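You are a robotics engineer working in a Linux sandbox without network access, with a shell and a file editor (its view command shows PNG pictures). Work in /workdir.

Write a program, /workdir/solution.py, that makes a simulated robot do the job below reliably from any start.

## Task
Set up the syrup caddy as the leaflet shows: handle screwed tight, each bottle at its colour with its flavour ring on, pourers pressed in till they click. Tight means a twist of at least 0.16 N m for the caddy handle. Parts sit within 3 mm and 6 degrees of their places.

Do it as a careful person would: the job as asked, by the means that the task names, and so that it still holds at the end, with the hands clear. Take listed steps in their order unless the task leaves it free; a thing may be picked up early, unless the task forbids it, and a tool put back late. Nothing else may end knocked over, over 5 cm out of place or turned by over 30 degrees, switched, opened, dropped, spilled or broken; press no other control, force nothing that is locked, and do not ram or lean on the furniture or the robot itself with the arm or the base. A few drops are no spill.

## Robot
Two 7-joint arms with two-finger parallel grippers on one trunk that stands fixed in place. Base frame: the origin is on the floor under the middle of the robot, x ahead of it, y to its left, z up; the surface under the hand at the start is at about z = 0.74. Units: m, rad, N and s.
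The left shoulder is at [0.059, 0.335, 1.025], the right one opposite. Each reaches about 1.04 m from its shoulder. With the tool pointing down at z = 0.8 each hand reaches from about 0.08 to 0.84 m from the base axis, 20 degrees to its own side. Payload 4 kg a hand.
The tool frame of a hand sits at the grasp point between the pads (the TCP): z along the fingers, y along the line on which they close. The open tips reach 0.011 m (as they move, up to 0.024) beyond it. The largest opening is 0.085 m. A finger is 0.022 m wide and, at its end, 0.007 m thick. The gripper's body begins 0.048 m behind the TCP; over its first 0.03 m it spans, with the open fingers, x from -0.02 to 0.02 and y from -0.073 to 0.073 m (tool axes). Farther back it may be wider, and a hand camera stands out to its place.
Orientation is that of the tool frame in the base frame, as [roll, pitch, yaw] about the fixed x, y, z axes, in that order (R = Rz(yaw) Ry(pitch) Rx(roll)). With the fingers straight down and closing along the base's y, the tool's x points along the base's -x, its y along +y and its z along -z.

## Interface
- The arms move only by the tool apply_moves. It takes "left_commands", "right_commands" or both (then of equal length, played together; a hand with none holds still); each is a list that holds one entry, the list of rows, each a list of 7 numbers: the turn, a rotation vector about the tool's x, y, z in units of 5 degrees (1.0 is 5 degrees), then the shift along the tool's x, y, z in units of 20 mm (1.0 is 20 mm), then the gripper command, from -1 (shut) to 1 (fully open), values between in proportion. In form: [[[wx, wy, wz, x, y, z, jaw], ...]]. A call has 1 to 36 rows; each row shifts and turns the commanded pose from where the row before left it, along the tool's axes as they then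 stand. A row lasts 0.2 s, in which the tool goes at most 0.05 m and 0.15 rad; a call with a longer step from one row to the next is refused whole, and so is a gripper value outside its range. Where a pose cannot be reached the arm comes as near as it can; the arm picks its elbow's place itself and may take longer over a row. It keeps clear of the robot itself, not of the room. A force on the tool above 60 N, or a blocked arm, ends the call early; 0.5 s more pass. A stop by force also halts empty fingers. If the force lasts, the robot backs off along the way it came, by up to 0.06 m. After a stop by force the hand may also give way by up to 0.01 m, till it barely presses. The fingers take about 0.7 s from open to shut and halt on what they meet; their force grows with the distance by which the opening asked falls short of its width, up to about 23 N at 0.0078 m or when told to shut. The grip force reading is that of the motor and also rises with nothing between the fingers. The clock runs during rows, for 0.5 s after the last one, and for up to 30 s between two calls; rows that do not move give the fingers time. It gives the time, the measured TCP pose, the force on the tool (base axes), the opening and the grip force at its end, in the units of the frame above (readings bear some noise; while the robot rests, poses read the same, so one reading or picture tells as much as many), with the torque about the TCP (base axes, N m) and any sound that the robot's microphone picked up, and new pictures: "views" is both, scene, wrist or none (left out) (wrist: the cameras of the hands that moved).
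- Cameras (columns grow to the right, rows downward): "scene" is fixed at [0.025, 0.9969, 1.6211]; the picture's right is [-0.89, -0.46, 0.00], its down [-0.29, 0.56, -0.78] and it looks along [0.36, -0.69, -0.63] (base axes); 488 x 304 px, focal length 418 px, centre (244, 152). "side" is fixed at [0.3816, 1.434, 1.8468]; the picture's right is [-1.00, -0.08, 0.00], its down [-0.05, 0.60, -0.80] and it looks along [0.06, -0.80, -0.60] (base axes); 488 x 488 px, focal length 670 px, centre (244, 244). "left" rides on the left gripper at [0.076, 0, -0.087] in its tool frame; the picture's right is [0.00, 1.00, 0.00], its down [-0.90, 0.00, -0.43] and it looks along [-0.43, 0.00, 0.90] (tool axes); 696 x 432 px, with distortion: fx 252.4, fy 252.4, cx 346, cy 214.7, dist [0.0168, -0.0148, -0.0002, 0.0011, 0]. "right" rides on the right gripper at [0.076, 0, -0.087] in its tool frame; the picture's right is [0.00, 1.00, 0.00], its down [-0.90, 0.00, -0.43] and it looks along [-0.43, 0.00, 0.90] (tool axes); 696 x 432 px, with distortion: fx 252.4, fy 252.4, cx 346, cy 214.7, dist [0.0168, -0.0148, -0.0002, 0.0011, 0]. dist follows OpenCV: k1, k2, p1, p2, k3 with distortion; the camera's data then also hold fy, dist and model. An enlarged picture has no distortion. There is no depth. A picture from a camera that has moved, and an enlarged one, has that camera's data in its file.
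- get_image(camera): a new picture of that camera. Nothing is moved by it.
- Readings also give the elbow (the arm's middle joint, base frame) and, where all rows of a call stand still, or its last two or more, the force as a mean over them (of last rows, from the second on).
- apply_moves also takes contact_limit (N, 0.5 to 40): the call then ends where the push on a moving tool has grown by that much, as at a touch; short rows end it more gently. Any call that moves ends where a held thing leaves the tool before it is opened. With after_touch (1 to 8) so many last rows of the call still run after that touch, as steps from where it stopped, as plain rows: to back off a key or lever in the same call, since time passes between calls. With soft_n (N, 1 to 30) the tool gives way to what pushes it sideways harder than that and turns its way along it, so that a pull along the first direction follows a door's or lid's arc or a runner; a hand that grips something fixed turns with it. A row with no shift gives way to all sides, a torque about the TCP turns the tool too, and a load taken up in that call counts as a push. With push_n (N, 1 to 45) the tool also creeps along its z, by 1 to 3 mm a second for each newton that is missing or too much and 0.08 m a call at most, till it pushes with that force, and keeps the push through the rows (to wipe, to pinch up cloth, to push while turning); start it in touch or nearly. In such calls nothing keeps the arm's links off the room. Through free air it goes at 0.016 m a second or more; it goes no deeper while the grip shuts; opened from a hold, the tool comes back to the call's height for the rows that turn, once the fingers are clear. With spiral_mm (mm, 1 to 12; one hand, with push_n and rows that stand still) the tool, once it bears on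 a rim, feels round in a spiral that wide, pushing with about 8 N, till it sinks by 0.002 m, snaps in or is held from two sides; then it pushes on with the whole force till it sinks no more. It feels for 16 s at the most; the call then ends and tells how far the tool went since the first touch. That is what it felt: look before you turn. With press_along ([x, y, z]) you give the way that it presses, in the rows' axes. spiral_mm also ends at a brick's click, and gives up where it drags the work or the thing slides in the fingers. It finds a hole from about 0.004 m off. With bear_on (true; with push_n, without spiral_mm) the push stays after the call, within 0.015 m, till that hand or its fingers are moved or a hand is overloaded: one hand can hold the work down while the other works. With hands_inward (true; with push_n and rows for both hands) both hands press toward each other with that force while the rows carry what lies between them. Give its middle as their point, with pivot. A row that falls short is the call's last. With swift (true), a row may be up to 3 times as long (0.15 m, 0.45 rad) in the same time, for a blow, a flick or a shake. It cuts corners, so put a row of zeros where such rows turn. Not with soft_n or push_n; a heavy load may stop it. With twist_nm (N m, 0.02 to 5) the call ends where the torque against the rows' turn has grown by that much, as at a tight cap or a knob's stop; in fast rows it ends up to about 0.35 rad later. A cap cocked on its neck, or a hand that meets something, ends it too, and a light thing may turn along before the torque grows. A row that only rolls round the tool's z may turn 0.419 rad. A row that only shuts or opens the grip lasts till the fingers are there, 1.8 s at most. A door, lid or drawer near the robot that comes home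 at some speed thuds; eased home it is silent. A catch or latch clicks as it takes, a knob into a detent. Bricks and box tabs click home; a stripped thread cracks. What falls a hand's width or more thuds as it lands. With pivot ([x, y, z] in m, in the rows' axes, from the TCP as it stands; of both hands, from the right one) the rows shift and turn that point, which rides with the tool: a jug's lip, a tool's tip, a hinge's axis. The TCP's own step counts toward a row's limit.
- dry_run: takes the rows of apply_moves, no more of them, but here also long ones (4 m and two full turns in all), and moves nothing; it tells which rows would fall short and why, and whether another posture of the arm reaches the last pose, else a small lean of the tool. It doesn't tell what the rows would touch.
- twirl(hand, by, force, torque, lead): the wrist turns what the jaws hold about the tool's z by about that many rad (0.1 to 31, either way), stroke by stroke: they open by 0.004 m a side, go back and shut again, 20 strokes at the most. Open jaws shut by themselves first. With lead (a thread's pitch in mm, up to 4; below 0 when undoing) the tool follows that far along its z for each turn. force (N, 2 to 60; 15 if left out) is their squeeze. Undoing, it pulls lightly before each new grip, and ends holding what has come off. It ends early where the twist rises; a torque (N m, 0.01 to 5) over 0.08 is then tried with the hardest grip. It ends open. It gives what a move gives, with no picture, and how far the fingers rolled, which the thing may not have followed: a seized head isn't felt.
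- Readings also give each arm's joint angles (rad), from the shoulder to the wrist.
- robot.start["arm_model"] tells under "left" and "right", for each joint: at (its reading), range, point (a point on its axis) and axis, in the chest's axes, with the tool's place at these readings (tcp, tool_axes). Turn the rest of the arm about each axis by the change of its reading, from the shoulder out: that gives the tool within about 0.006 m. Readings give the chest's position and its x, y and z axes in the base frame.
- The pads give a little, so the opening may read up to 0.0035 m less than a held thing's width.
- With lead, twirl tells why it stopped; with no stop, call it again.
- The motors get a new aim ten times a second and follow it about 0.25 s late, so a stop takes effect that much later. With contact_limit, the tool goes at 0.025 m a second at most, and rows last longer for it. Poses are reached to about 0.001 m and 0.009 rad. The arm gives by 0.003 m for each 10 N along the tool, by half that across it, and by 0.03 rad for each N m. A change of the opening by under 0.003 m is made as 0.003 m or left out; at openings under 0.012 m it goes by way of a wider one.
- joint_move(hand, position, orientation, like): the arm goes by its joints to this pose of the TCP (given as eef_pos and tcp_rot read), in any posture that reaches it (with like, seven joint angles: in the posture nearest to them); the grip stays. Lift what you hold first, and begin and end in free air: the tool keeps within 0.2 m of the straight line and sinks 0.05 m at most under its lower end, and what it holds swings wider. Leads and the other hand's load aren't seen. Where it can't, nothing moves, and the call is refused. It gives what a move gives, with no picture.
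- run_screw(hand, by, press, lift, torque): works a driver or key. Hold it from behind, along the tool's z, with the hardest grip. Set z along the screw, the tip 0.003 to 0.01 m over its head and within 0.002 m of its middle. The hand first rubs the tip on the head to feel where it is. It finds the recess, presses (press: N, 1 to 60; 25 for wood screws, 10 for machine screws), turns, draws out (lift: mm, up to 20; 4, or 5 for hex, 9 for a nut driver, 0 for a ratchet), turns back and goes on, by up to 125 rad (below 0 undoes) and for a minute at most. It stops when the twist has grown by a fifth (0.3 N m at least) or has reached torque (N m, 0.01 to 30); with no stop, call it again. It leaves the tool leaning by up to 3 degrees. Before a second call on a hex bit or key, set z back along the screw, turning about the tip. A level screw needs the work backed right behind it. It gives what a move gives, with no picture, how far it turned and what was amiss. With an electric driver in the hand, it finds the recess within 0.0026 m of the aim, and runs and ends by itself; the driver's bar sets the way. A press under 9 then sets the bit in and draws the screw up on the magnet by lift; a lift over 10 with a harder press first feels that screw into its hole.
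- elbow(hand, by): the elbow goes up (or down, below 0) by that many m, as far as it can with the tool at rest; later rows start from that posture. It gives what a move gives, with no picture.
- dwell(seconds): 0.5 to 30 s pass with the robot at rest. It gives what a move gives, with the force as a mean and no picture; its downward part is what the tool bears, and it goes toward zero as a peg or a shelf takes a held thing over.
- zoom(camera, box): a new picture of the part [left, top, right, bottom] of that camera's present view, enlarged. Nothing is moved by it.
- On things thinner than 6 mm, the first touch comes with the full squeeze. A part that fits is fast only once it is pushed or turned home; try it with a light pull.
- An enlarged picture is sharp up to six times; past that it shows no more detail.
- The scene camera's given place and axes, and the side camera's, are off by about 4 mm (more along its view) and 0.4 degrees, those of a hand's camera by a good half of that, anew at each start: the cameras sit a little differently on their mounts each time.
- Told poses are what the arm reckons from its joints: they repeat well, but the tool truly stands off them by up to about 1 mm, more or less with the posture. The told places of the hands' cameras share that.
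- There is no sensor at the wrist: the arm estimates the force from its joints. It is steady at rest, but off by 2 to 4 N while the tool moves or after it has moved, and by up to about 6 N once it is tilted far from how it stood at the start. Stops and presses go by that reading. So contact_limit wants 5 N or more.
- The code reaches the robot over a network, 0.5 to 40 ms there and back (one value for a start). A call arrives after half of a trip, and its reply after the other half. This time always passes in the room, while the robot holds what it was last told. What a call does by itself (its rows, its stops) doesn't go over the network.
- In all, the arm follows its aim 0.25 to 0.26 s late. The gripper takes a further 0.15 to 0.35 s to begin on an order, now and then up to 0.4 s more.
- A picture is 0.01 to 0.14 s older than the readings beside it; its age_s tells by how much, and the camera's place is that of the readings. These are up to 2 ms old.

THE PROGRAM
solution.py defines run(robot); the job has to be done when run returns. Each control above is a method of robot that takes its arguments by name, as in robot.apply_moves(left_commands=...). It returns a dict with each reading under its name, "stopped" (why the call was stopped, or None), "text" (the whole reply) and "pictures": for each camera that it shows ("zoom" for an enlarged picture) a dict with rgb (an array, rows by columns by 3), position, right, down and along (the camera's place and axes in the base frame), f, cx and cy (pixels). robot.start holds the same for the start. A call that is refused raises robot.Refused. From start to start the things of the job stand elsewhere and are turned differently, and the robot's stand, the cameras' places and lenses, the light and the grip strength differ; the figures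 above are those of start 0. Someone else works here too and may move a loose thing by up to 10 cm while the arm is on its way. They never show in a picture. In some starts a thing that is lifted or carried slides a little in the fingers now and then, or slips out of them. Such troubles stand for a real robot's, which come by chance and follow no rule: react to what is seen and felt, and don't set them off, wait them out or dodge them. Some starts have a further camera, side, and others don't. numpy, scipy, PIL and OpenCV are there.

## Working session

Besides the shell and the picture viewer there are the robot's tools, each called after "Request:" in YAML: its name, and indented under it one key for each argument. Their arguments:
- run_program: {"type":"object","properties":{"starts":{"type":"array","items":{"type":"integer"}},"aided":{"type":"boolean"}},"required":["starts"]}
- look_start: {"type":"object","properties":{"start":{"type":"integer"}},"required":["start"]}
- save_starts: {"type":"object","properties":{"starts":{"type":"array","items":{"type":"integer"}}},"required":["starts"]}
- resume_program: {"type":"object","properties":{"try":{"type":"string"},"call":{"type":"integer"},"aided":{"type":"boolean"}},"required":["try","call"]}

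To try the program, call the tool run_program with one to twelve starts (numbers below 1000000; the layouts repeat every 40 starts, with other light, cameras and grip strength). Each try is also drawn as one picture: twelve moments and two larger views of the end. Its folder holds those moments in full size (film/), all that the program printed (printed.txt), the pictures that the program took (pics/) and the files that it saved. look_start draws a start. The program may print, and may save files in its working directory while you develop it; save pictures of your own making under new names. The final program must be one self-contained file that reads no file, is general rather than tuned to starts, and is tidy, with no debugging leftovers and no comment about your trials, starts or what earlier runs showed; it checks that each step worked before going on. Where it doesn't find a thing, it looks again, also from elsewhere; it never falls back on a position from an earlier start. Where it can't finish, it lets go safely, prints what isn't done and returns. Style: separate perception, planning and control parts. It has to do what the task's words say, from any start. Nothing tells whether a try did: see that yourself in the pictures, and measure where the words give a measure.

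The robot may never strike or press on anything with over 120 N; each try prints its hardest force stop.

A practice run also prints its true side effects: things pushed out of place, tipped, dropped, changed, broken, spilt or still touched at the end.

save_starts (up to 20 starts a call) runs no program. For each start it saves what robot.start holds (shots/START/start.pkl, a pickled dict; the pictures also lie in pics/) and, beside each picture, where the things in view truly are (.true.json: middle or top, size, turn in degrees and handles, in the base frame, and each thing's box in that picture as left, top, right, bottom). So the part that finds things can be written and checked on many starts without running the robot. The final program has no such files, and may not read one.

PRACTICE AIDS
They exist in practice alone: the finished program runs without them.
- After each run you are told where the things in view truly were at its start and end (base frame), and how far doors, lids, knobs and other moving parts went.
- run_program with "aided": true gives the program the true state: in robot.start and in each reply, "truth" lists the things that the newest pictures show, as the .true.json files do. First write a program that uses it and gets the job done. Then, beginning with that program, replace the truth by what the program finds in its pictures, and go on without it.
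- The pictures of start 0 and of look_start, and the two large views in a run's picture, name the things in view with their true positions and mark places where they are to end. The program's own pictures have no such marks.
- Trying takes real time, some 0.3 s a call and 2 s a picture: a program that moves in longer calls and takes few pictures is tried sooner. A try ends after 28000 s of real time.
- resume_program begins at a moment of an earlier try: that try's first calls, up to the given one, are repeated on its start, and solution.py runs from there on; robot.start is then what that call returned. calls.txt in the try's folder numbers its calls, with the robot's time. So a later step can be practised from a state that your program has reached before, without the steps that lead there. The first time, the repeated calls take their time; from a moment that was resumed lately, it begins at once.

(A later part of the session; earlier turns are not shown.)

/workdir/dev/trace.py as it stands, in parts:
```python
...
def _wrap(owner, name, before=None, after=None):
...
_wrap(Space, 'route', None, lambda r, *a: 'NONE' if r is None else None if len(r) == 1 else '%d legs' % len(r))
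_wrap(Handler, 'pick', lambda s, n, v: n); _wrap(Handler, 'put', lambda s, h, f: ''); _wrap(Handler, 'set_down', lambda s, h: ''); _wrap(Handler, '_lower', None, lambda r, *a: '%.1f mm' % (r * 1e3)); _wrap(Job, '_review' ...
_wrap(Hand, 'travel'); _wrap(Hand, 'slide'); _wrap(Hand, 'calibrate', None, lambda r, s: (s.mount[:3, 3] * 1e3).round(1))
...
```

```bash
cd /workdir; awk 'length>120' src/*.py; python3 - <<'EOF'
s=open('/workdir/dev/trace.py').read()
s=s.replace("_wrap(Handler, 'pick',","_wrap(Handler, '_sight_caddy', None, lambda r, s, h, k: None if r else 'False'); _wrap(Handler, '_sight_past_load', None, lambda r, s, h, n: '%s shown %.0f' % (n, r[1]) if r[1] < 50 or n != 'caddy' else None); _wrap(Handler, 'pick',")
open('/workdir/dev/trace.py','w').write(s)
EOF
dev/build.sh; rm -rf tmp/src_030; cp -r src tmp/src_030; sed -n '/def _sight_past_load/,/def put/p' src/42_handler.py
```

```text
2395 solution.py
    def _sight_past_load(self, hand, name):
        """A thing as it shows past the laden fingers, how much of its outline they leave free, and the eye."""
        thing, load = self.scene.things[name], hand.load
        view = hand.close_view(place(thing.pose, thing.model.skin), 0.004)
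        around = Solid.union([self.scene.around(name), load.model.solid.at(hand.pose @ load.in_hand)])
        return followed(thing, [view], around), Probes(thing.model, thing.pose, view, around).weight.sum(), view.eye

    def _sight_caddy(self, hand, socket):
        """Measure where the caddy stands from where the laden hand is; false if it does not show there.

        Where it is hidden, the part on it next to the socket tells its place across the line of sight.
        """
        caddy, shown, _ = self._sight_past_load(hand, "caddy")
        if shown < ENOUGH_OUTLINE:
            name = self.scene.rider_near(socket.pose[:3, 3])
            if not name:
                return False
            rider, _, eye = self._sight_past_load(hand, name)
            across = unit(np.cross(Z, rider.middle - eye))
            shift = across * (across @ (rider.middle - self.scene.things[name].middle))
            caddy = Thing(CADDY, shifted(self.scene.things["caddy"].pose, shift), rider.match)
        if caddy.match > SEEN:
            self.scene.update("caddy", caddy)
        return caddy.match > SEEN

    def _lower(self, hand, seated):
        """Go down till the part bears on something, and tell how far it then is above its seat."""
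        for _ in range(3):
            start = hand.pose[2, 3]
            hand.push(shifted(hand.pose, (seated[2, 3] - OVERRUN - start) * Z), 0.002, TOUCH)
            if hand.pose[2, 3] - seated[2, 3] < 0.004 or start - hand.pose[2, 3] < 0.001:
                break
        self.check_hold(hand)
        return hand.pose[2, 3] - seated[2, 3]

    def _insert(self, hand, socket):
        """Line the part up over its socket and lower it onto the seat, feeling for the hole if need be.

        A pourer is then pressed, and is only seated if it clicks.
        """
        seated, clicks = seating_pose(hand.pose, hand.load.in_hand, socket), hand.clicks
        hand.slide(shifted(seated, (socket.depth + 0.006) * Z), 0.005, TOUCH, tolerance=0.0007)
        left = self._lower(hand, seated)
        if left > 0.6 * socket.depth > 0:
            hand.feel_for_hole(9)
            left = self._lower(hand, seated)
        bears = 0.003 - OVERRUN < left < 0.6 * socket.depth
        if bears and socket.keyed:
            self.press(hand)
        return hand.clicks > clicks if socket.keyed else bears or not socket.depth

    def _seat(self, hand, visit, find_socket, wary):
        """Close in on a socket and seat the part; false where what is seen calls for a new plan."""
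        for tries in range(4):
            self._sight_load(hand)
            if find_socket().depth and not hand.load.grip.fits(hand.width):
                raise Trouble(f"the {hand.load.name} has slid in the fingers")
            if find_socket().depth and not self._sight_caddy(hand, find_socket()) and wary:
                self.mover.withdraw(hand)
                self.scout.look_at_caddy()
                return False
            seated = seating_pose(visit.pose, hand.load.in_hand, find_socket())
            if np.greater(gap(seated, visit.pose), (0.015, rad(15))).any():
                return False
            if not tries:
                hand.slide(shifted(seated, visit.rise * Z), 0.01, TOUCH + 2)
            elif self._insert(hand, find_socket()):
                return True
            else:
                hand.slide(shifted(hand.pose, (seated[2, 3] + visit.rise - hand.pose[2, 3]) * Z), 0.01)
        raise Trouble(f"the {hand.load.name} would not go in")

    def put(self, hand, find_socket):
```

Request:
run_program:
  starts: [112,55,56,71,76,43,44,52,98,93,79,41]
  aided: true

```text
start 112: the program ran to its end; ended at 1275 s after 520 calls; force stops 0; side effects: none; picture: runs/030_start112/film.png
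truly, at the start (base frame, m): grape syrup bottle middle [0.784, 0.119, 0.762], turned 17.0 degrees; grape flavour ring middle [0.545, -0.252, 0.747], turned -112.0 degrees; mint syrup bottle middle [0.576, 0.404, 0.798], turned -78.0 degrees; mint flavour ring middle [0.677, -0.437, 0.747], turned 56.0 degrees; lemon syrup bottle middle [0.704, 0.355, 0.809], turned -84.0 degrees; lemon flavour ring middle [0.641, -0.198, 0.758], turned -86.0 degrees; cherry syrup bottle middle [0.576, 0.179, 0.809], turned -47.0 degrees; cherry flavour ring middle [0.55, -0.35, 0.747], turned -126.0 degrees; caddy handle middle [0.653, 0.283, 0.831], turned -84.0 degrees; pourer middle [0.724, -0.103, 0.755], turned -171.0 degrees; pourer middle [0.738, -0.23, 0.787], turned -26.0 degrees; pourer middle [0.782, -0.303, 0.776], turned 161.0 degrees; pourer middle [0.765, -0.375, 0.787], turned 148.0 degrees; pourer board middle [0.668, -0.277, 0.754], turned -86.0 degrees; syrup caddy middle [0.63, 0.0, 0.762], turned -90.0 degrees; bottle board middle [0.653, 0.283, 0.752], turned -84.0 degrees
truly, at the end (base frame, m): grape syrup bottle middle [0.637, 0.096, 0.818], turned 75.0 degrees; grape flavour ring middle [0.637, 0.096, 0.85], turned -51.0 degrees; mint syrup bottle middle [0.637, 0.041, 0.818], turned -138.0 degrees; mint flavour ring middle [0.637, 0.041, 0.85], turned 94.0 degrees; lemon syrup bottle middle [0.636, -0.04, 0.818], turned -139.0 degrees; lemon flavour ring middle [0.636, -0.04, 0.85], turned -62.0 degrees; cherry syrup bottle middle [0.636, -0.096, 0.818], turned 17.0 degrees; cherry flavour ring middle [0.636, -0.096, 0.85], turned 17.0 degrees; caddy handle middle [0.637, 0.0, 0.84], turned -83.0 degrees; pourer middle [0.636, -0.096, 0.895],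 turned -90.0 degrees; pourer middle [0.637, 0.041, 0.895], turned -89.0 degrees; pourer middle [0.637, 0.096, 0.895], turned -90.0 degrees; pourer middle [0.636, -0.04, 0.895], turned -92.0 degrees; cocktail napkin middle [0.455, 0.648, 0.755], its own corners [[0.432, 0.67, 0.744], [0.421, 0.77, 0.741], [0.444, 0.586, 0.773], [0.537, 0.602, 0.74]], 32% lying open; bottle board middle [0.653, 0.283, 0.752], turned -84.0 degrees; pourer board middle [0.668, -0.277, 0.754], turned -86.0 degrees
The caddy is set up.

start 55: the program ran to its end; ended at 1086 s after 467 calls; force stops 0; side effects: none; picture: runs/030_start55/film.png
truly, at the start (base frame, m): grape syrup bottle middle [0.628, 0.334, 0.809], turned 167.0 degrees; grape flavour ring middle [0.44, -0.133, 0.747], turned -2.0 degrees; mint syrup bottle middle [0.53, 0.447, 0.809], turned 72.0 degrees; mint flavour ring middle [0.527, -0.287, 0.754], turned 164.0 degrees; lemon syrup bottle middle [0.626, 0.425, 0.809], turned -101.0 degrees; lemon flavour ring middle [0.553, -0.087, 0.758], turned -90.0 degrees; cherry syrup bottle middle [0.442, 0.299, 0.809], turned 48.0 degrees; cherry flavour ring middle [0.503, -0.195, 0.758], turned -90.0 degrees; caddy handle middle [0.556, 0.371, 0.831], turned -101.0 degrees; pourer middle [0.607, -0.094, 0.787], turned -123.0 degrees; pourer middle [0.733, -0.145, 0.755], turned -86.0 degrees; pourer middle [0.664, -0.212, 0.787], turned 149.0 degrees; pourer middle [0.602, -0.305, 0.776], turned -2.0 degrees; syrup caddy middle [0.53, 0.1, 0.762], turned -90.0 degrees; bottle board middle [0.556, 0.371, 0.752], turned -101.0 degrees; pourer board middle [0.575, -0.168, 0.754], turned -90.0 degrees
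truly, at the end (base frame, m): grape syrup bottle middle [0.537, 0.196, 0.818], turned 164.0 degrees; grape flavour ring middle [0.537, 0.196, 0.85], turned 64.0 degrees; mint syrup bottle middle [0.536, 0.141, 0.818], turned 152.0 degrees; mint flavour ring middle [0.536, 0.141, 0.85], turned 175.0 degrees; lemon syrup bottle middle [0.535, 0.06, 0.818], turned -129.0 degrees; lemon flavour ring middle [0.535, 0.06, 0.85], turned -106.0 degrees; cherry syrup bottle middle [0.535, 0.005, 0.818], turned -89.0 degrees; cherry flavour ring middle [0.535, 0.005, 0.85], turned -171.0 degrees; caddy handle middle [0.536, 0.101, 0.84], turned -153.0 degrees; pourer middle [0.535, 0.06, 0.895], turned -91.0 degrees; pourer middle [0.535, 0.005, 0.895], turned -91.0 degrees; pourer middle [0.537, 0.196, 0.895], turned -93.0 degrees; pourer middle [0.536, 0.141, 0.895], turned -90.0 degrees; bottle board middle [0.556, 0.371, 0.752], turned -101.0 degrees; pourer board middle [0.575, -0.168, 0.754], turned -90.0 degrees; syrup caddy middle [0.529, 0.101, 0.762], turned -91.0 degrees
The caddy is set up.

start 56: the program ran to its end; ended at 1360 s after 568 calls; force stops 0; side effects: none; picture: runs/030_start56/film.png
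truly, at the start (base frame, m): grape syrup bottle middle [0.683, 0.294, 0.809], turned 99.0 degrees; grape flavour ring middle [0.552, -0.153, 0.758], turned -110.0 degrees; mint syrup bottle middle [0.47, 0.515, 0.762], turned -138.0 degrees; mint flavour ring middle [0.562, -0.271, 0.758], turned -110.0 degrees; lemon syrup bottle middle [0.687, 0.432, 0.809], turned -84.0 degrees; lemon flavour ring middle [0.618, -0.119, 0.758], turned -110.0 degrees; cherry syrup bottle middle [0.481, 0.339, 0.798], turned -118.0 degrees; cherry flavour ring middle [0.517, -0.212, 0.758], turned 98.0 degrees; caddy handle middle [0.636, 0.36, 0.831], turned -84.0 degrees; pourer middle [0.699, -0.106, 0.776], turned -5.0 degrees; pourer middle [0.783, -0.237, 0.75], turned -126.0 degrees; pourer middle [0.782, -0.173, 0.776], turned -108.0 degrees; pourer middle [0.598, -0.322, 0.776], turned -42.0 degrees; syrup caddy middle [0.58, 0.1, 0.762], turned -90.0 degrees; bottle board middle [0.636, 0.36, 0.752], turned -84.0 degrees; pourer board middle [0.61, -0.203, 0.754], turned -110.0 degrees
truly, at the end (base frame, m): grape syrup bottle middle [0.587, 0.197, 0.818], turned 65.0 degrees; grape flavour ring middle [0.588, 0.197, 0.85], turned -92.0 degrees; mint syrup bottle middle [0.588, 0.141, 0.818], turned -170.0 degrees; mint flavour ring middle [0.588, 0.141, 0.85], turned -165.0 degrees; lemon syrup bottle middle [0.587, 0.061, 0.818], turned 99.0 degrees; lemon flavour ring middle [0.587, 0.061, 0.85], turned 161.0 degrees; cherry syrup bottle middle [0.587, 0.004, 0.818], turned -130.0 degrees; cherry flavour ring middle [0.587, 0.004, 0.85], turned 79.0 degrees; caddy handle middle [0.587, 0.1, 0.84], turned -114.0 degrees; pourer middle [0.587, 0.061, 0.895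], turned -90.0 degrees; pourer middle [0.587, 0.004, 0.895], turned -90.0 degrees; pourer middle [0.587, 0.197, 0.895], turned -90.0 degrees; pourer middle [0.588, 0.141, 0.895], turned -91.0 degrees; bottle board middle [0.636, 0.36, 0.752], turned -84.0 degrees; pourer board middle [0.61, -0.203, 0.754], turned -110.0 degrees
The caddy is set up.

start 71: the program ran to its end; ended at 1130 s after 473 calls; force stops 0; side effects: none; picture: runs/030_start71/film.png
truly, at the start (base frame, m): grape syrup bottle middle [0.652, 0.241, 0.798], turned -77.0 degrees; grape flavour ring middle [0.451, -0.142, 0.747], turned -163.0 degrees; mint syrup bottle middle [0.466, 0.442, 0.809], turned 156.0 degrees; mint flavour ring middle [0.53, -0.334, 0.747], turned 29.0 degrees; lemon syrup bottle middle [0.603, 0.434, 0.809], turned -83.0 degrees; lemon flavour ring middle [0.529, -0.081, 0.758], turned -15.0 degrees; cherry syrup bottle middle [0.471, 0.294, 0.809], turned -72.0 degrees; cherry flavour ring middle [0.44, -0.216, 0.747], turned -172.0 degrees; caddy handle middle [0.554, 0.361, 0.831], turned -83.0 degrees; pourer middle [0.607, -0.109, 0.787], turned -159.0 degrees; pourer middle [0.685, -0.148, 0.776], turned -92.0 degrees; pourer middle [0.744, -0.239, 0.75], turned -98.0 degrees; pourer middle [0.624, -0.296, 0.776], turned -165.0 degrees; syrup caddy middle [0.53, 0.1, 0.762], turned -90.0 degrees; bottle board middle [0.554, 0.361, 0.752], turned -83.0 degrees; pourer board middle [0.575, -0.168, 0.754], turned -90.0 degrees
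truly, at the end (base frame, m): grape syrup bottle middle [0.538, 0.197, 0.818], turned -94.0 degrees; grape flavour ring middle [0.538, 0.197, 0.85], turned -122.0 degrees; mint syrup bottle middle [0.538, 0.141, 0.818], turned -106.0 degrees; mint flavour ring middle [0.538, 0.141, 0.85], turned 33.0 degrees; lemon syrup bottle middle [0.537, 0.06, 0.818], turned -83.0 degrees; lemon flavour ring middle [0.537, 0.06, 0.85], turned 33.0 degrees; cherry syrup bottle middle [0.537, 0.004, 0.818], turned -65.0 degrees; cherry flavour ring middle [0.537, 0.004, 0.85], turned -132.0 degrees; caddy handle middle [0.538, 0.1, 0.84], turned -82.0 degrees; pourer middle [0.538, 0.141, 0.895], turned -91.0 degrees; pourer middle [0.538, 0.197, 0.895], turned -92.0 degrees; pourer middle [0.537, 0.004, 0.895], turned -91.0 degrees; pourer middle [0.537, 0.06, 0.895], turned -92.0 degrees; bottle board middle [0.554, 0.361, 0.752], turned -83.0 degrees; pourer board middle [0.575, -0.168, 0.754], turned -90.0 degrees; syrup caddy middle [0.531, 0.1, 0.762], turned -90.0 degrees
The caddy is set up.

start 76: the program ran to its end; ended at 1329 s after 538 calls; force stops 0; side effects: none; picture: runs/030_start76/film.png
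truly, at the start (base frame, m): grape syrup bottle middle [0.733, 0.246, 0.809], turned 138.0 degrees; grape flavour ring middle [0.583, -0.204, 0.758], turned -91.0 degrees; mint syrup bottle middle [0.61, 0.479, 0.798], turned 163.0 degrees; mint flavour ring middle [0.603, -0.351, 0.754], turned -112.0 degrees; lemon syrup bottle middle [0.711, 0.388, 0.809], turned -93.0 degrees; lemon flavour ring middle [0.634, -0.151, 0.758], turned -91.0 degrees; cherry syrup bottle middle [0.549, 0.311, 0.809], turned -129.0 degrees; cherry flavour ring middle [0.532, -0.276, 0.747], turned 160.0 degrees; caddy handle middle [0.649, 0.325, 0.831], turned -93.0 degrees; pourer middle [0.77, -0.141, 0.776], turned 120.0 degrees; pourer middle [0.814, -0.199, 0.755], turned 80.0 degrees; pourer middle [0.765, -0.274, 0.776], turned 128.0 degrees; pourer middle [0.666, -0.305, 0.787], turned -136.0 degrees; syrup caddy middle [0.63, 0.05, 0.762], turned -90.0 degrees; bottle board middle [0.649, 0.325, 0.752], turned -93.0 degrees; pourer board middle [0.655, -0.232, 0.754], turned -91.0 degrees
truly, at the end (base frame, m): grape syrup bottle middle [0.638, 0.147, 0.818], turned 118.0 degrees; grape flavour ring middle [0.638, 0.147, 0.85], turned -92.0 degrees; mint syrup bottle middle [0.638, 0.091, 0.818], turned 98.0 degrees; mint flavour ring middle [0.638, 0.09, 0.85], turned -142.0 degrees; lemon syrup bottle middle [0.638, 0.011, 0.818], turned -155.0 degrees; lemon flavour ring middle [0.638, 0.011, 0.85], turned -51.0 degrees; cherry syrup bottle middle [0.637, -0.046, 0.818], turned -13.0 degrees; cherry flavour ring middle [0.637, -0.046, 0.85], turned -126.0 degrees; caddy handle middle [0.638, 0.051, 0.84], turned -90.0 degrees; pourer middle [0.638, 0.147,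 0.895], turned -92.0 degrees; pourer middle [0.637, -0.046, 0.895], turned -92.0 degrees; pourer middle [0.638, 0.011, 0.895], turned -92.0 degrees; pourer middle [0.638, 0.091, 0.895], turned -93.0 degrees; bottle board middle [0.649, 0.325, 0.752], turned -93.0 degrees; cocktail napkin middle [0.455, 0.698, 0.755], its own corners [[0.432, 0.72, 0.744], [0.421, 0.82, 0.741], [0.444, 0.636, 0.773], [0.537, 0.652, 0.74]], 32% lying open; pourer board middle [0.655, -0.232, 0.754], turned -91.0 degrees
Setback: the pourer 4 has slid in the fingers
The caddy is set up.

start 43: the program ran to its end; ended at 1116 s after 487 calls; force stops 0; side effects: none; picture: runs/030_start43/film.png
truly, at the start (base frame, m): grape syrup bottle middle [0.686, 0.248, 0.809], turned -91.0 degrees; grape flavour ring middle [0.534, -0.199, 0.758], turned -135.0 degrees; mint syrup bottle middle [0.543, 0.42, 0.809], turned -85.0 degrees; mint flavour ring middle [0.633, -0.382, 0.747], turned -74.0 degrees; lemon syrup bottle middle [0.688, 0.38, 0.809], turned -91.0 degrees; lemon flavour ring middle [0.584, -0.122, 0.758], turned 2.0 degrees; cherry syrup bottle middle [0.458, 0.233, 0.798], turned -174.0 degrees; cherry flavour ring middle [0.492, -0.272, 0.747], turned -49.0 degrees; caddy handle middle [0.629, 0.315, 0.831], turned -91.0 degrees; pourer middle [0.713, -0.05, 0.755], turned 179.0 degrees; pourer middle [0.713, -0.2, 0.787], turned 150.0 degrees; pourer middle [0.718, -0.3, 0.787], turned -48.0 degrees; pourer middle [0.72, -0.366, 0.776], turned -47.0 degrees; syrup caddy middle [0.58, 0.05, 0.762], turned -90.0 degrees; pourer board middle [0.625, -0.218, 0.754], turned -90.0 degrees; bottle board middle [0.629, 0.315, 0.752], turned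 -91.0 degrees
truly, at the end (base frame, m): grape syrup bottle middle [0.595, 0.145, 0.818], turned -113.0 degrees; grape flavour ring middle [0.595, 0.145, 0.85], turned -135.0 degrees; mint syrup bottle middle [0.592, 0.088, 0.818], turned -151.0 degrees; mint flavour ring middle [0.592, 0.088, 0.85], turned -58.0 degrees; lemon syrup bottle middle [0.589, 0.008, 0.818], turned -118.0 degrees; lemon flavour ring middle [0.589, 0.008, 0.85], turned 40.0 degrees; cherry syrup bottle middle [0.587, -0.048, 0.818], turned -104.0 degrees; cherry flavour ring middle [0.588, -0.048, 0.85], turned 26.0 degrees; caddy handle middle [0.592, 0.048, 0.84], turned -132.0 degrees; pourer middle [0.587, -0.048, 0.895], turned -92.0 degrees; pourer middle [0.592, 0.088, 0.895], turned -93.0 degrees; pourer middle [0.589, 0.008, 0.895], turned -92.0 degrees; pourer middle [0.595, 0.145, 0.895], turned -91.0 degrees; bottle board middle [0.629, 0.315, 0.752], turned -91.0 degrees; pourer board middle [0.625, -0.218, 0.754], turned -90.0 degrees; cocktail napkin middle [0.405, 0.698, 0.755], its own corners [[0.382, 0.72, 0.744], [0.371, 0.82, 0.741], [0.394, 0.636, 0.773], [0.487, 0.652, 0.74]], 32% lying open
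Setback: the handle slipped out of the fingers
The caddy is set up.

start 44: the program ran to its end; ended at 1357 s after 572 calls; force stops 0; side effects: none; picture: runs/030_start44/film.png
truly, at the start (base frame, m): grape syrup bottle middle [0.711, 0.224, 0.809], turned 137.0 degrees; grape flavour ring middle [0.468, -0.202, 0.747], turned -66.0 degrees; mint syrup bottle middle [0.469, 0.501, 0.762], turned 37.0 degrees; mint flavour ring middle [0.571, -0.394, 0.747], turned 41.0 degrees; lemon syrup bottle middle [0.683, 0.384, 0.809], turned -90.0 degrees; lemon flavour ring middle [0.577, -0.126, 0.758], turned -137.0 degrees; cherry syrup bottle middle [0.488, 0.226, 0.798], turned -153.0 degrees; cherry flavour ring middle [0.551, -0.226, 0.758], turned 140.0 degrees; caddy handle middle [0.625, 0.318, 0.831], turned -90.0 degrees; pourer middle [0.7, -0.152, 0.788], turned -95.0 degrees; pourer middle [0.696, -0.205, 0.788], turned -95.0 degrees; pourer middle [0.691, -0.259, 0.788], turned -95.0 degrees; pourer middle [0.812, -0.338, 0.755], turned 88.0 degrees; syrup caddy middle [0.58, 0.05, 0.762], turned -90.0 degrees; bottle board middle [0.625, 0.318, 0.752], turned -90.0 degrees; pourer board middle [0.638, -0.227, 0.754], turned -95.0 degrees
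truly, at the end (base frame, m): grape syrup bottle middle [0.587, 0.146, 0.818], turned 133.0 degrees; grape flavour ring middle [0.587, 0.146, 0.85], turned -3.0 degrees; mint syrup bottle middle [0.586, 0.09, 0.818], turned -99.0 degrees; mint flavour ring middle [0.586, 0.09, 0.85], turned 14.0 degrees; lemon syrup bottle middle [0.585, 0.01, 0.818], turned -96.0 degrees; lemon flavour ring middle [0.585, 0.01, 0.85], turned -171.0 degrees; cherry syrup bottle middle [0.585, -0.045, 0.818], turned -91.0 degrees; cherry flavour ring middle [0.585, -0.045, 0.85], turned -93.0 degrees; caddy handle middle [0.586, 0.05, 0.84], turned -139.0 degrees; pourer middle [0.587, 0.146, 0.895], turned -89.0 degrees; pourer middle [0.585, 0.01, 0.895], turned -90.0 degrees; pourer middle [0.586, 0.09, 0.895], turned -90.0 degrees; pourer middle [0.585, -0.045, 0.895], turned -90.0 degrees; bottle board middle [0.625, 0.318, 0.752], turned -90.0 degrees; pourer board middle [0.638, -0.227, 0.754], turned -95.0 degrees; cocktail napkin middle [0.405, 0.698, 0.755], its own corners [[0.382, 0.72, 0.744], [0.371, 0.82, 0.741], [0.394, 0.636, 0.773], [0.487, 0.652, 0.74]], 32% lying open
Setback: the mint ring is no longer where it was
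Setback: the handle was not found
Setback: the handle was not found
Not done: caddy handle

start 52: the program ran to its end; ended at 1464 s after 617 calls; force stops 0; side effects: none; picture: runs/030_start52/film.png
truly, at the start (base frame, m): grape syrup bottle middle [0.726, 0.308, 0.809], turned -150.0 degrees; grape flavour ring middle [0.566, -0.194, 0.758], turned -96.0 degrees; mint syrup bottle middle [0.541, 0.482, 0.762], turned 3.0 degrees; mint flavour ring middle [0.615, -0.27, 0.758], turned 86.0 degrees; lemon syrup bottle middle [0.69, 0.389, 0.809], turned -84.0 degrees; lemon flavour ring middle [0.622, -0.146, 0.758], turned -96.0 degrees; cherry syrup bottle middle [0.625, 0.259, 0.809], turned -13.0 degrees; cherry flavour ring middle [0.56, -0.248, 0.758], turned -96.0 degrees; caddy handle middle [0.639, 0.318, 0.831], turned -84.0 degrees; pourer middle [0.745, -0.085, 0.776], turned 60.0 degrees; pourer middle [0.814, -0.206, 0.75], turned -100.0 degrees; pourer middle [0.686, -0.262, 0.788], turned -96.0 degrees; pourer middle [0.803, -0.318, 0.776], turned -162.0 degrees; syrup caddy middle [0.63, 0.05, 0.762], turned -90.0 degrees; bottle board middle [0.639, 0.318, 0.752], turned -84.0 degrees; pourer board middle [0.635, -0.229, 0.754], turned -96.0 degrees
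truly, at the end (base frame, m): grape syrup bottle middle [0.637, 0.147, 0.818], turned -150.0 degrees; grape flavour ring middle [0.637, 0.147, 0.85], turned -79.0 degrees; mint syrup bottle middle [0.638, 0.091, 0.818], turned -24.0 degrees; mint flavour ring middle [0.637, 0.09, 0.85], turned 76.0 degrees; lemon syrup bottle middle [0.637, 0.012, 0.818], turned 111.0 degrees; lemon flavour ring middle [0.637, 0.012, 0.85], turned 66.0 degrees; cherry syrup bottle middle [0.637, -0.045, 0.818], turned 3.0 degrees; cherry flavour ring middle [0.637, -0.045, 0.85], turned -107.0 degrees; caddy handle middle [0.637, 0.051, 0.84], turned -119.0 degrees; pourer middle [0.637, 0.012, 0.895], turned -90.0 degrees; pourer middle [0.637, -0.045, 0.895], turned -88.0 degrees; pourer middle [0.638, 0.091, 0.895], turned -90.0 degrees; pourer middle [0.637, 0.147, 0.895], turned -92.0 degrees; bottle board middle [0.639, 0.318, 0.752], turned -84.0 degrees; pourer board middle [0.635, -0.229, 0.754], turned -96.0 degrees; cocktail napkin middle [0.455, 0.698, 0.755], its own corners [[0.432, 0.72, 0.744], [0.421, 0.82, 0.741], [0.444, 0.636, 0.773], [0.537, 0.652, 0.74]], 32% lying open
The caddy is set up.

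start 98: the program ran to its end; ended at 1234 s after 522 calls; force stops 0; side effects: none; picture: runs/030_start98/film.png
truly, at the start (base frame, m): grape syrup bottle middle [0.668, 0.199, 0.798], turned 94.0 degrees; grape flavour ring middle [0.525, -0.163, 0.758], turned -102.0 degrees; mint syrup bottle middle [0.489, 0.428, 0.798], turned -37.0 degrees; mint flavour ring middle [0.546, -0.309, 0.756], turned -30.0 degrees; lemon syrup bottle middle [0.687, 0.453, 0.809], turned -83.0 degrees; lemon flavour ring middle [0.622, -0.106, 0.758], turned -106.0 degrees; cherry syrup bottle middle [0.463, 0.339, 0.762], turned 97.0 degrees; cherry flavour ring middle [0.482, -0.257, 0.758], turned 143.0 degrees; caddy handle middle [0.638, 0.381, 0.831], turned -83.0 degrees; pourer middle [0.685, -0.132, 0.787], turned -172.0 degrees; pourer middle [0.77, -0.155, 0.776], turned -34.0 degrees; pourer middle [0.746, -0.217, 0.776], turned -171.0 degrees; pourer middle [0.681, -0.413, 0.755], turned -64.0 degrees; pourer board middle [0.59, -0.203, 0.754], turned -102.0 degrees; syrup caddy middle [0.58, 0.1, 0.762], turned -90.0 degrees
truly, at the end (base frame, m): grape syrup bottle middle [0.588, 0.196, 0.818], turned 76.0 degrees; grape flavour ring middle [0.588, 0.197, 0.85], turned 1.0 degrees; mint syrup bottle middle [0.588, 0.141, 0.818], turned 65.0 degrees; mint flavour ring middle [0.587, 0.141, 0.85], turned -57.0 degrees; lemon syrup bottle middle [0.587, 0.06, 0.818], turned -147.0 degrees; lemon flavour ring middle [0.587, 0.06, 0.85], turned -147.0 degrees; cherry syrup bottle middle [0.587, 0.003, 0.818], turned 143.0 degrees; cherry flavour ring middle [0.587, 0.003, 0.85], turned -149.0 degrees; caddy handle middle [0.587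, 0.1, 0.84], turned -83.0 degrees; pourer middle [0.588, 0.141, 0.895], turned -91.0 degrees; pourer middle [0.588, 0.196, 0.895], turned -90.0 degrees; pourer middle [0.587, 0.06, 0.895], turned -90.0 degrees; pourer middle [0.587, 0.003, 0.895], turned -91.0 degrees; bottle board middle [0.638, 0.381, 0.752], turned -83.0 degrees; pourer board middle [0.59, -0.203, 0.754], turned -102.0 degrees
Setback: the grape ring is no longer where it was
The caddy is set up.

start 93: the program ran to its end; ended at 1261 s after 522 calls; force stops 0; side effects: none; picture: runs/030_start93/film.png
truly, at the start (base frame, m): grape syrup bottle middle [0.642, 0.33, 0.809], turned 13.0 degrees; grape flavour ring middle [0.46, -0.145, 0.758], turned 48.0 degrees; mint syrup bottle middle [0.463, 0.5, 0.798], turned -90.0 degrees; mint flavour ring middle [0.578, -0.337, 0.747], turned -156.0 degrees; lemon syrup bottle middle [0.633, 0.434, 0.809], turned -90.0 degrees; lemon flavour ring middle [0.537, -0.083, 0.758], turned -94.0 degrees; cherry syrup bottle middle [0.505, 0.272, 0.809], turned -160.0 degrees; cherry flavour ring middle [0.49, -0.252, 0.758], turned 119.0 degrees; caddy handle middle [0.575, 0.368, 0.831], turned -90.0 degrees; pourer middle [0.66, -0.012, 0.751], turned -58.0 degrees; pourer middle [0.67, -0.136, 0.776], turned 163.0 degrees; pourer middle [0.713, -0.237, 0.776], turned -109.0 degrees; pourer middle [0.672, -0.337, 0.776], turned -60.0 degrees; pourer board middle [0.553, -0.165, 0.754], turned -94.0 degrees; syrup caddy middle [0.53, 0.1, 0.762], turned -90.0 degrees; bottle board middle [0.575, 0.368, 0.752], turned -90.0 degrees
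truly, at the end (base frame, m): grape syrup bottle middle [0.537, 0.197, 0.818], turned -19.0 degrees; grape flavour ring middle [0.537, 0.197, 0.85], turned 93.0 degrees; mint syrup bottle middle [0.537, 0.14, 0.818], turned -111.0 degrees; mint flavour ring middle [0.537, 0.14, 0.85], turned 133.0 degrees; lemon syrup bottle middle [0.537, 0.061, 0.818], turned -143.0 degrees; lemon flavour ring middle [0.537, 0.06, 0.85], turned -83.0 degrees; cherry syrup bottle middle [0.536, 0.005, 0.818], turned 32.0 degrees; cherry flavour ring middle [0.536, 0.005, 0.85], turned -13.0 degrees; caddy handle middle [0.537, 0.101, 0.84], turned -92.0 degrees; pourer middle [0.536, 0.005, 0.895], turned -90.0 degrees; pourer middle [0.537, 0.14, 0.895], turned -90.0 degrees; pourer middle [0.537, 0.197, 0.895], turned -92.0 degrees; pourer middle [0.537, 0.061, 0.895], turned -92.0 degrees; bottle board middle [0.575, 0.368, 0.752], turned -90.0 degrees; pourer board middle [0.553, -0.165, 0.754], turned -94.0 degrees; syrup caddy middle [0.53, 0.101, 0.762], turned -90.0 degrees
Setback: the pourer 1 slipped out of the fingers
The caddy is set up.

start 79: the program ran to its end; ended at 1325 s after 552 calls; force stops 0; side effects: none; picture: runs/030_start79/film.png
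truly, at the start (base frame, m): grape syrup bottle middle [0.672, 0.342, 0.809], turned -81.0 degrees; grape flavour ring middle [0.563, -0.097, 0.758], turned -91.0 degrees; mint syrup bottle middle [0.474, 0.491, 0.798], turned 123.0 degrees; mint flavour ring middle [0.585, -0.206, 0.758], turned -180.0 degrees; lemon syrup bottle middle [0.664, 0.492, 0.809], turned -96.0 degrees; lemon flavour ring middle [0.584, -0.025, 0.758], turned -47.0 degrees; cherry syrup bottle middle [0.492, 0.278, 0.798], turned 61.0 degrees; cherry flavour ring middle [0.562, -0.151, 0.758], turned -91.0 degrees; caddy handle middle [0.599, 0.432, 0.831], turned -96.0 degrees; pourer middle [0.692, -0.011, 0.776], turned 162.0 degrees; pourer middle [0.682, -0.07, 0.787], turned -74.0 degrees; pourer middle [0.773, -0.117, 0.776], turned -175.0 degrees; pourer middle [0.683, -0.177, 0.787], turned -78.0 degrees; syrup caddy middle [0.58, 0.15, 0.762], turned -90.0 degrees; bottle board middle [0.599, 0.432, 0.752], turned -96.0 degrees; pourer board middle [0.635, -0.125, 0.754], turned -91.0 degrees
truly, at the end (base frame, m): grape syrup bottle middle [0.587, 0.247, 0.818], turned -95.0 degrees; grape flavour ring middle [0.587, 0.247, 0.85], turned -26.0 degrees; mint syrup bottle middle [0.587, 0.191, 0.818], turned -105.0 degrees; mint flavour ring middle [0.587, 0.191, 0.85], turned -177.0 degrees; lemon syrup bottle middle [0.587, 0.111, 0.818], turned 33.0 degrees; lemon flavour ring middle [0.587, 0.111, 0.85], turned 145.0 degrees; cherry syrup bottle middle [0.586, 0.054, 0.818], turned 72.0 degrees; cherry flavour ring middle [0.586, 0.054, 0.85], turned -30.0 degrees; caddy handle middle [0.587, 0.15, 0.84], turned -152.0 degrees; pourer middle [0.587, 0.247, 0.895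], turned -87.0 degrees; pourer middle [0.587, 0.111, 0.895], turned -89.0 degrees; pourer middle [0.586, 0.054, 0.895], turned -91.0 degrees; pourer middle [0.587, 0.191, 0.895], turned -90.0 degrees; bottle board middle [0.599, 0.432, 0.752], turned -96.0 degrees; syrup caddy middle [0.58, 0.15, 0.762], turned -90.0 degrees
Setback: the cherry ring is no longer where it was
The caddy is set up.

start 41: the program ran to its end; ended at 1394 s after 538 calls; force stops 0; side effects: none; picture: runs/030_start41/film.png
truly, at the start (base frame, m): grape syrup bottle middle [0.747, 0.329, 0.809], turned 9.0 degrees; grape flavour ring middle [0.517, -0.075, 0.747], turned 30.0 degrees; mint syrup bottle middle [0.599, 0.469, 0.809], turned -165.0 degrees; mint flavour ring middle [0.65, -0.268, 0.747], turned -105.0 degrees; lemon syrup bottle middle [0.736, 0.49, 0.809], turned -89.0 degrees; lemon flavour ring middle [0.666, -0.029, 0.758], turned -97.0 degrees; cherry syrup bottle middle [0.535, 0.379, 0.798], turned 115.0 degrees; cherry flavour ring middle [0.594, -0.107, 0.758], turned -173.0 degrees; caddy handle middle [0.679, 0.423, 0.831], turned -89.0 degrees; pourer middle [0.76, -0.024, 0.787], turned 66.0 degrees; pourer middle [0.736, -0.091, 0.788], turned -97.0 degrees; pourer middle [0.729, -0.145, 0.788], turned -97.0 degrees; pourer middle [0.765, -0.202, 0.787], turned 53.0 degrees; syrup caddy middle [0.63, 0.15, 0.762], turned -90.0 degrees; pourer board middle [0.678, -0.112, 0.754], turned -97.0 degrees
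truly, at the end (base frame, m): grape syrup bottle middle [0.636, 0.245, 0.818], turned 24.0 degrees; grape flavour ring middle [0.637, 0.245, 0.85], turned 70.0 degrees; mint syrup bottle middle [0.636, 0.19, 0.818], turned -125.0 degrees; mint flavour ring middle [0.636, 0.19, 0.85], turned -114.0 degrees; lemon syrup bottle middle [0.635, 0.11, 0.818], turned -98.0 degrees; lemon flavour ring middle [0.634, 0.109, 0.85], turned -71.0 degrees; cherry syrup bottle middle [0.634, 0.055, 0.818], turned -50.0 degrees; cherry flavour ring middle [0.634, 0.055, 0.85], turned 25.0 degrees; caddy handle middle [0.635, 0.15, 0.84], turned -117.0 degrees; pourer middle [0.622, 0.309, 0.755], turned -137.0 degrees; pourer middle [0.635, 0.11, 0.895], turned -91.0 degrees; pourer middle [0.636, 0.19, 0.895], turned -92.0 degrees; pourer middle [0.634, 0.055, 0.895], turned -91.0 degrees; bottle board middle [0.679, 0.423, 0.752], turned -89.0 degrees; syrup caddy middle [0.628, 0.15, 0.762], turned -91.0 degrees; syrup caddy leaflet middle [0.925, 0.158, 0.873], turned -97.0 degrees
Setback: the handle slipped out of the fingers
Setback: the arm did not arrive: stopped (left hand): the held thing left the tool; the commanded pose is now the measured one
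Setback: no grasp was found for the pourer 4
Setback: no grasp was found for the pourer 4
Setback: no grasp was found for the pourer 4
Setback: no grasp was found for the pourer 4
Setback: no grasp was found for the pourer 4
Setback: no grasp was found for the pourer 4
Setback: no grasp was found for the pourer 4
Setback: no grasp was found for the pourer 4
Setback: no grasp was found for the pourer 4
Setback: no grasp was found for the pourer 4
Setback: no grasp was found for the pourer 4
ABORT
```

```bash
cd /workdir; ls; wc -l src/*.py; ls runs/030_start41 runs/030_start44; cat runs/030_start44/printed.txt | tail -20; echo ------; cat runs/030_start41/printed.txt | tail -40
```

```text
__pycache__
dev
pics
runs
shots
solution.py
src
start0
tmp
   104 src/00_head.py
   180 src/10_shapes.py
   138 src/11_things.py
   266 src/20_view.py
   229 src/21_find.py
    96 src/22_scene.py
    81 src/30_arm.py
   171 src/31_space.py
   239 src/32_plan.py
   214 src/40_hand.py
   146 src/41_scout.py
   215 src/42_handler.py
   220 src/50_job.py
  2299 total
runs/030_start41:
calls.txt
film
film.png
fits
log.txt
pics
printed.txt
solution.py

runs/030_start44:
calls.txt
film
film.png
fits
log.txt
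pics
printed.txt
solution.py
Setback: the mint ring is no longer where it was
Setback: the handle was not found
Setback: the handle was not found
Not done: caddy handle
------
Setback: the handle slipped out of the fingers
Setback: the arm did not arrive: stopped (left hand): the held thing left the tool; the commanded pose is now the measured one
Setback: no grasp was found for the pourer 4
Setback: no grasp was found for the pourer 4
Setback: no grasp was found for the pourer 4
Setback: no grasp was found for the pourer 4
Setback: no grasp was found for the pourer 4
Setback: no grasp was found for the pourer 4
Setback: no grasp was found for the pourer 4
Setback: no grasp was found for the pourer 4
Setback: no grasp was found for the pourer 4
Setback: no grasp was found for the pourer 4
Setback: no grasp was found for the pourer 4
ABORT
```

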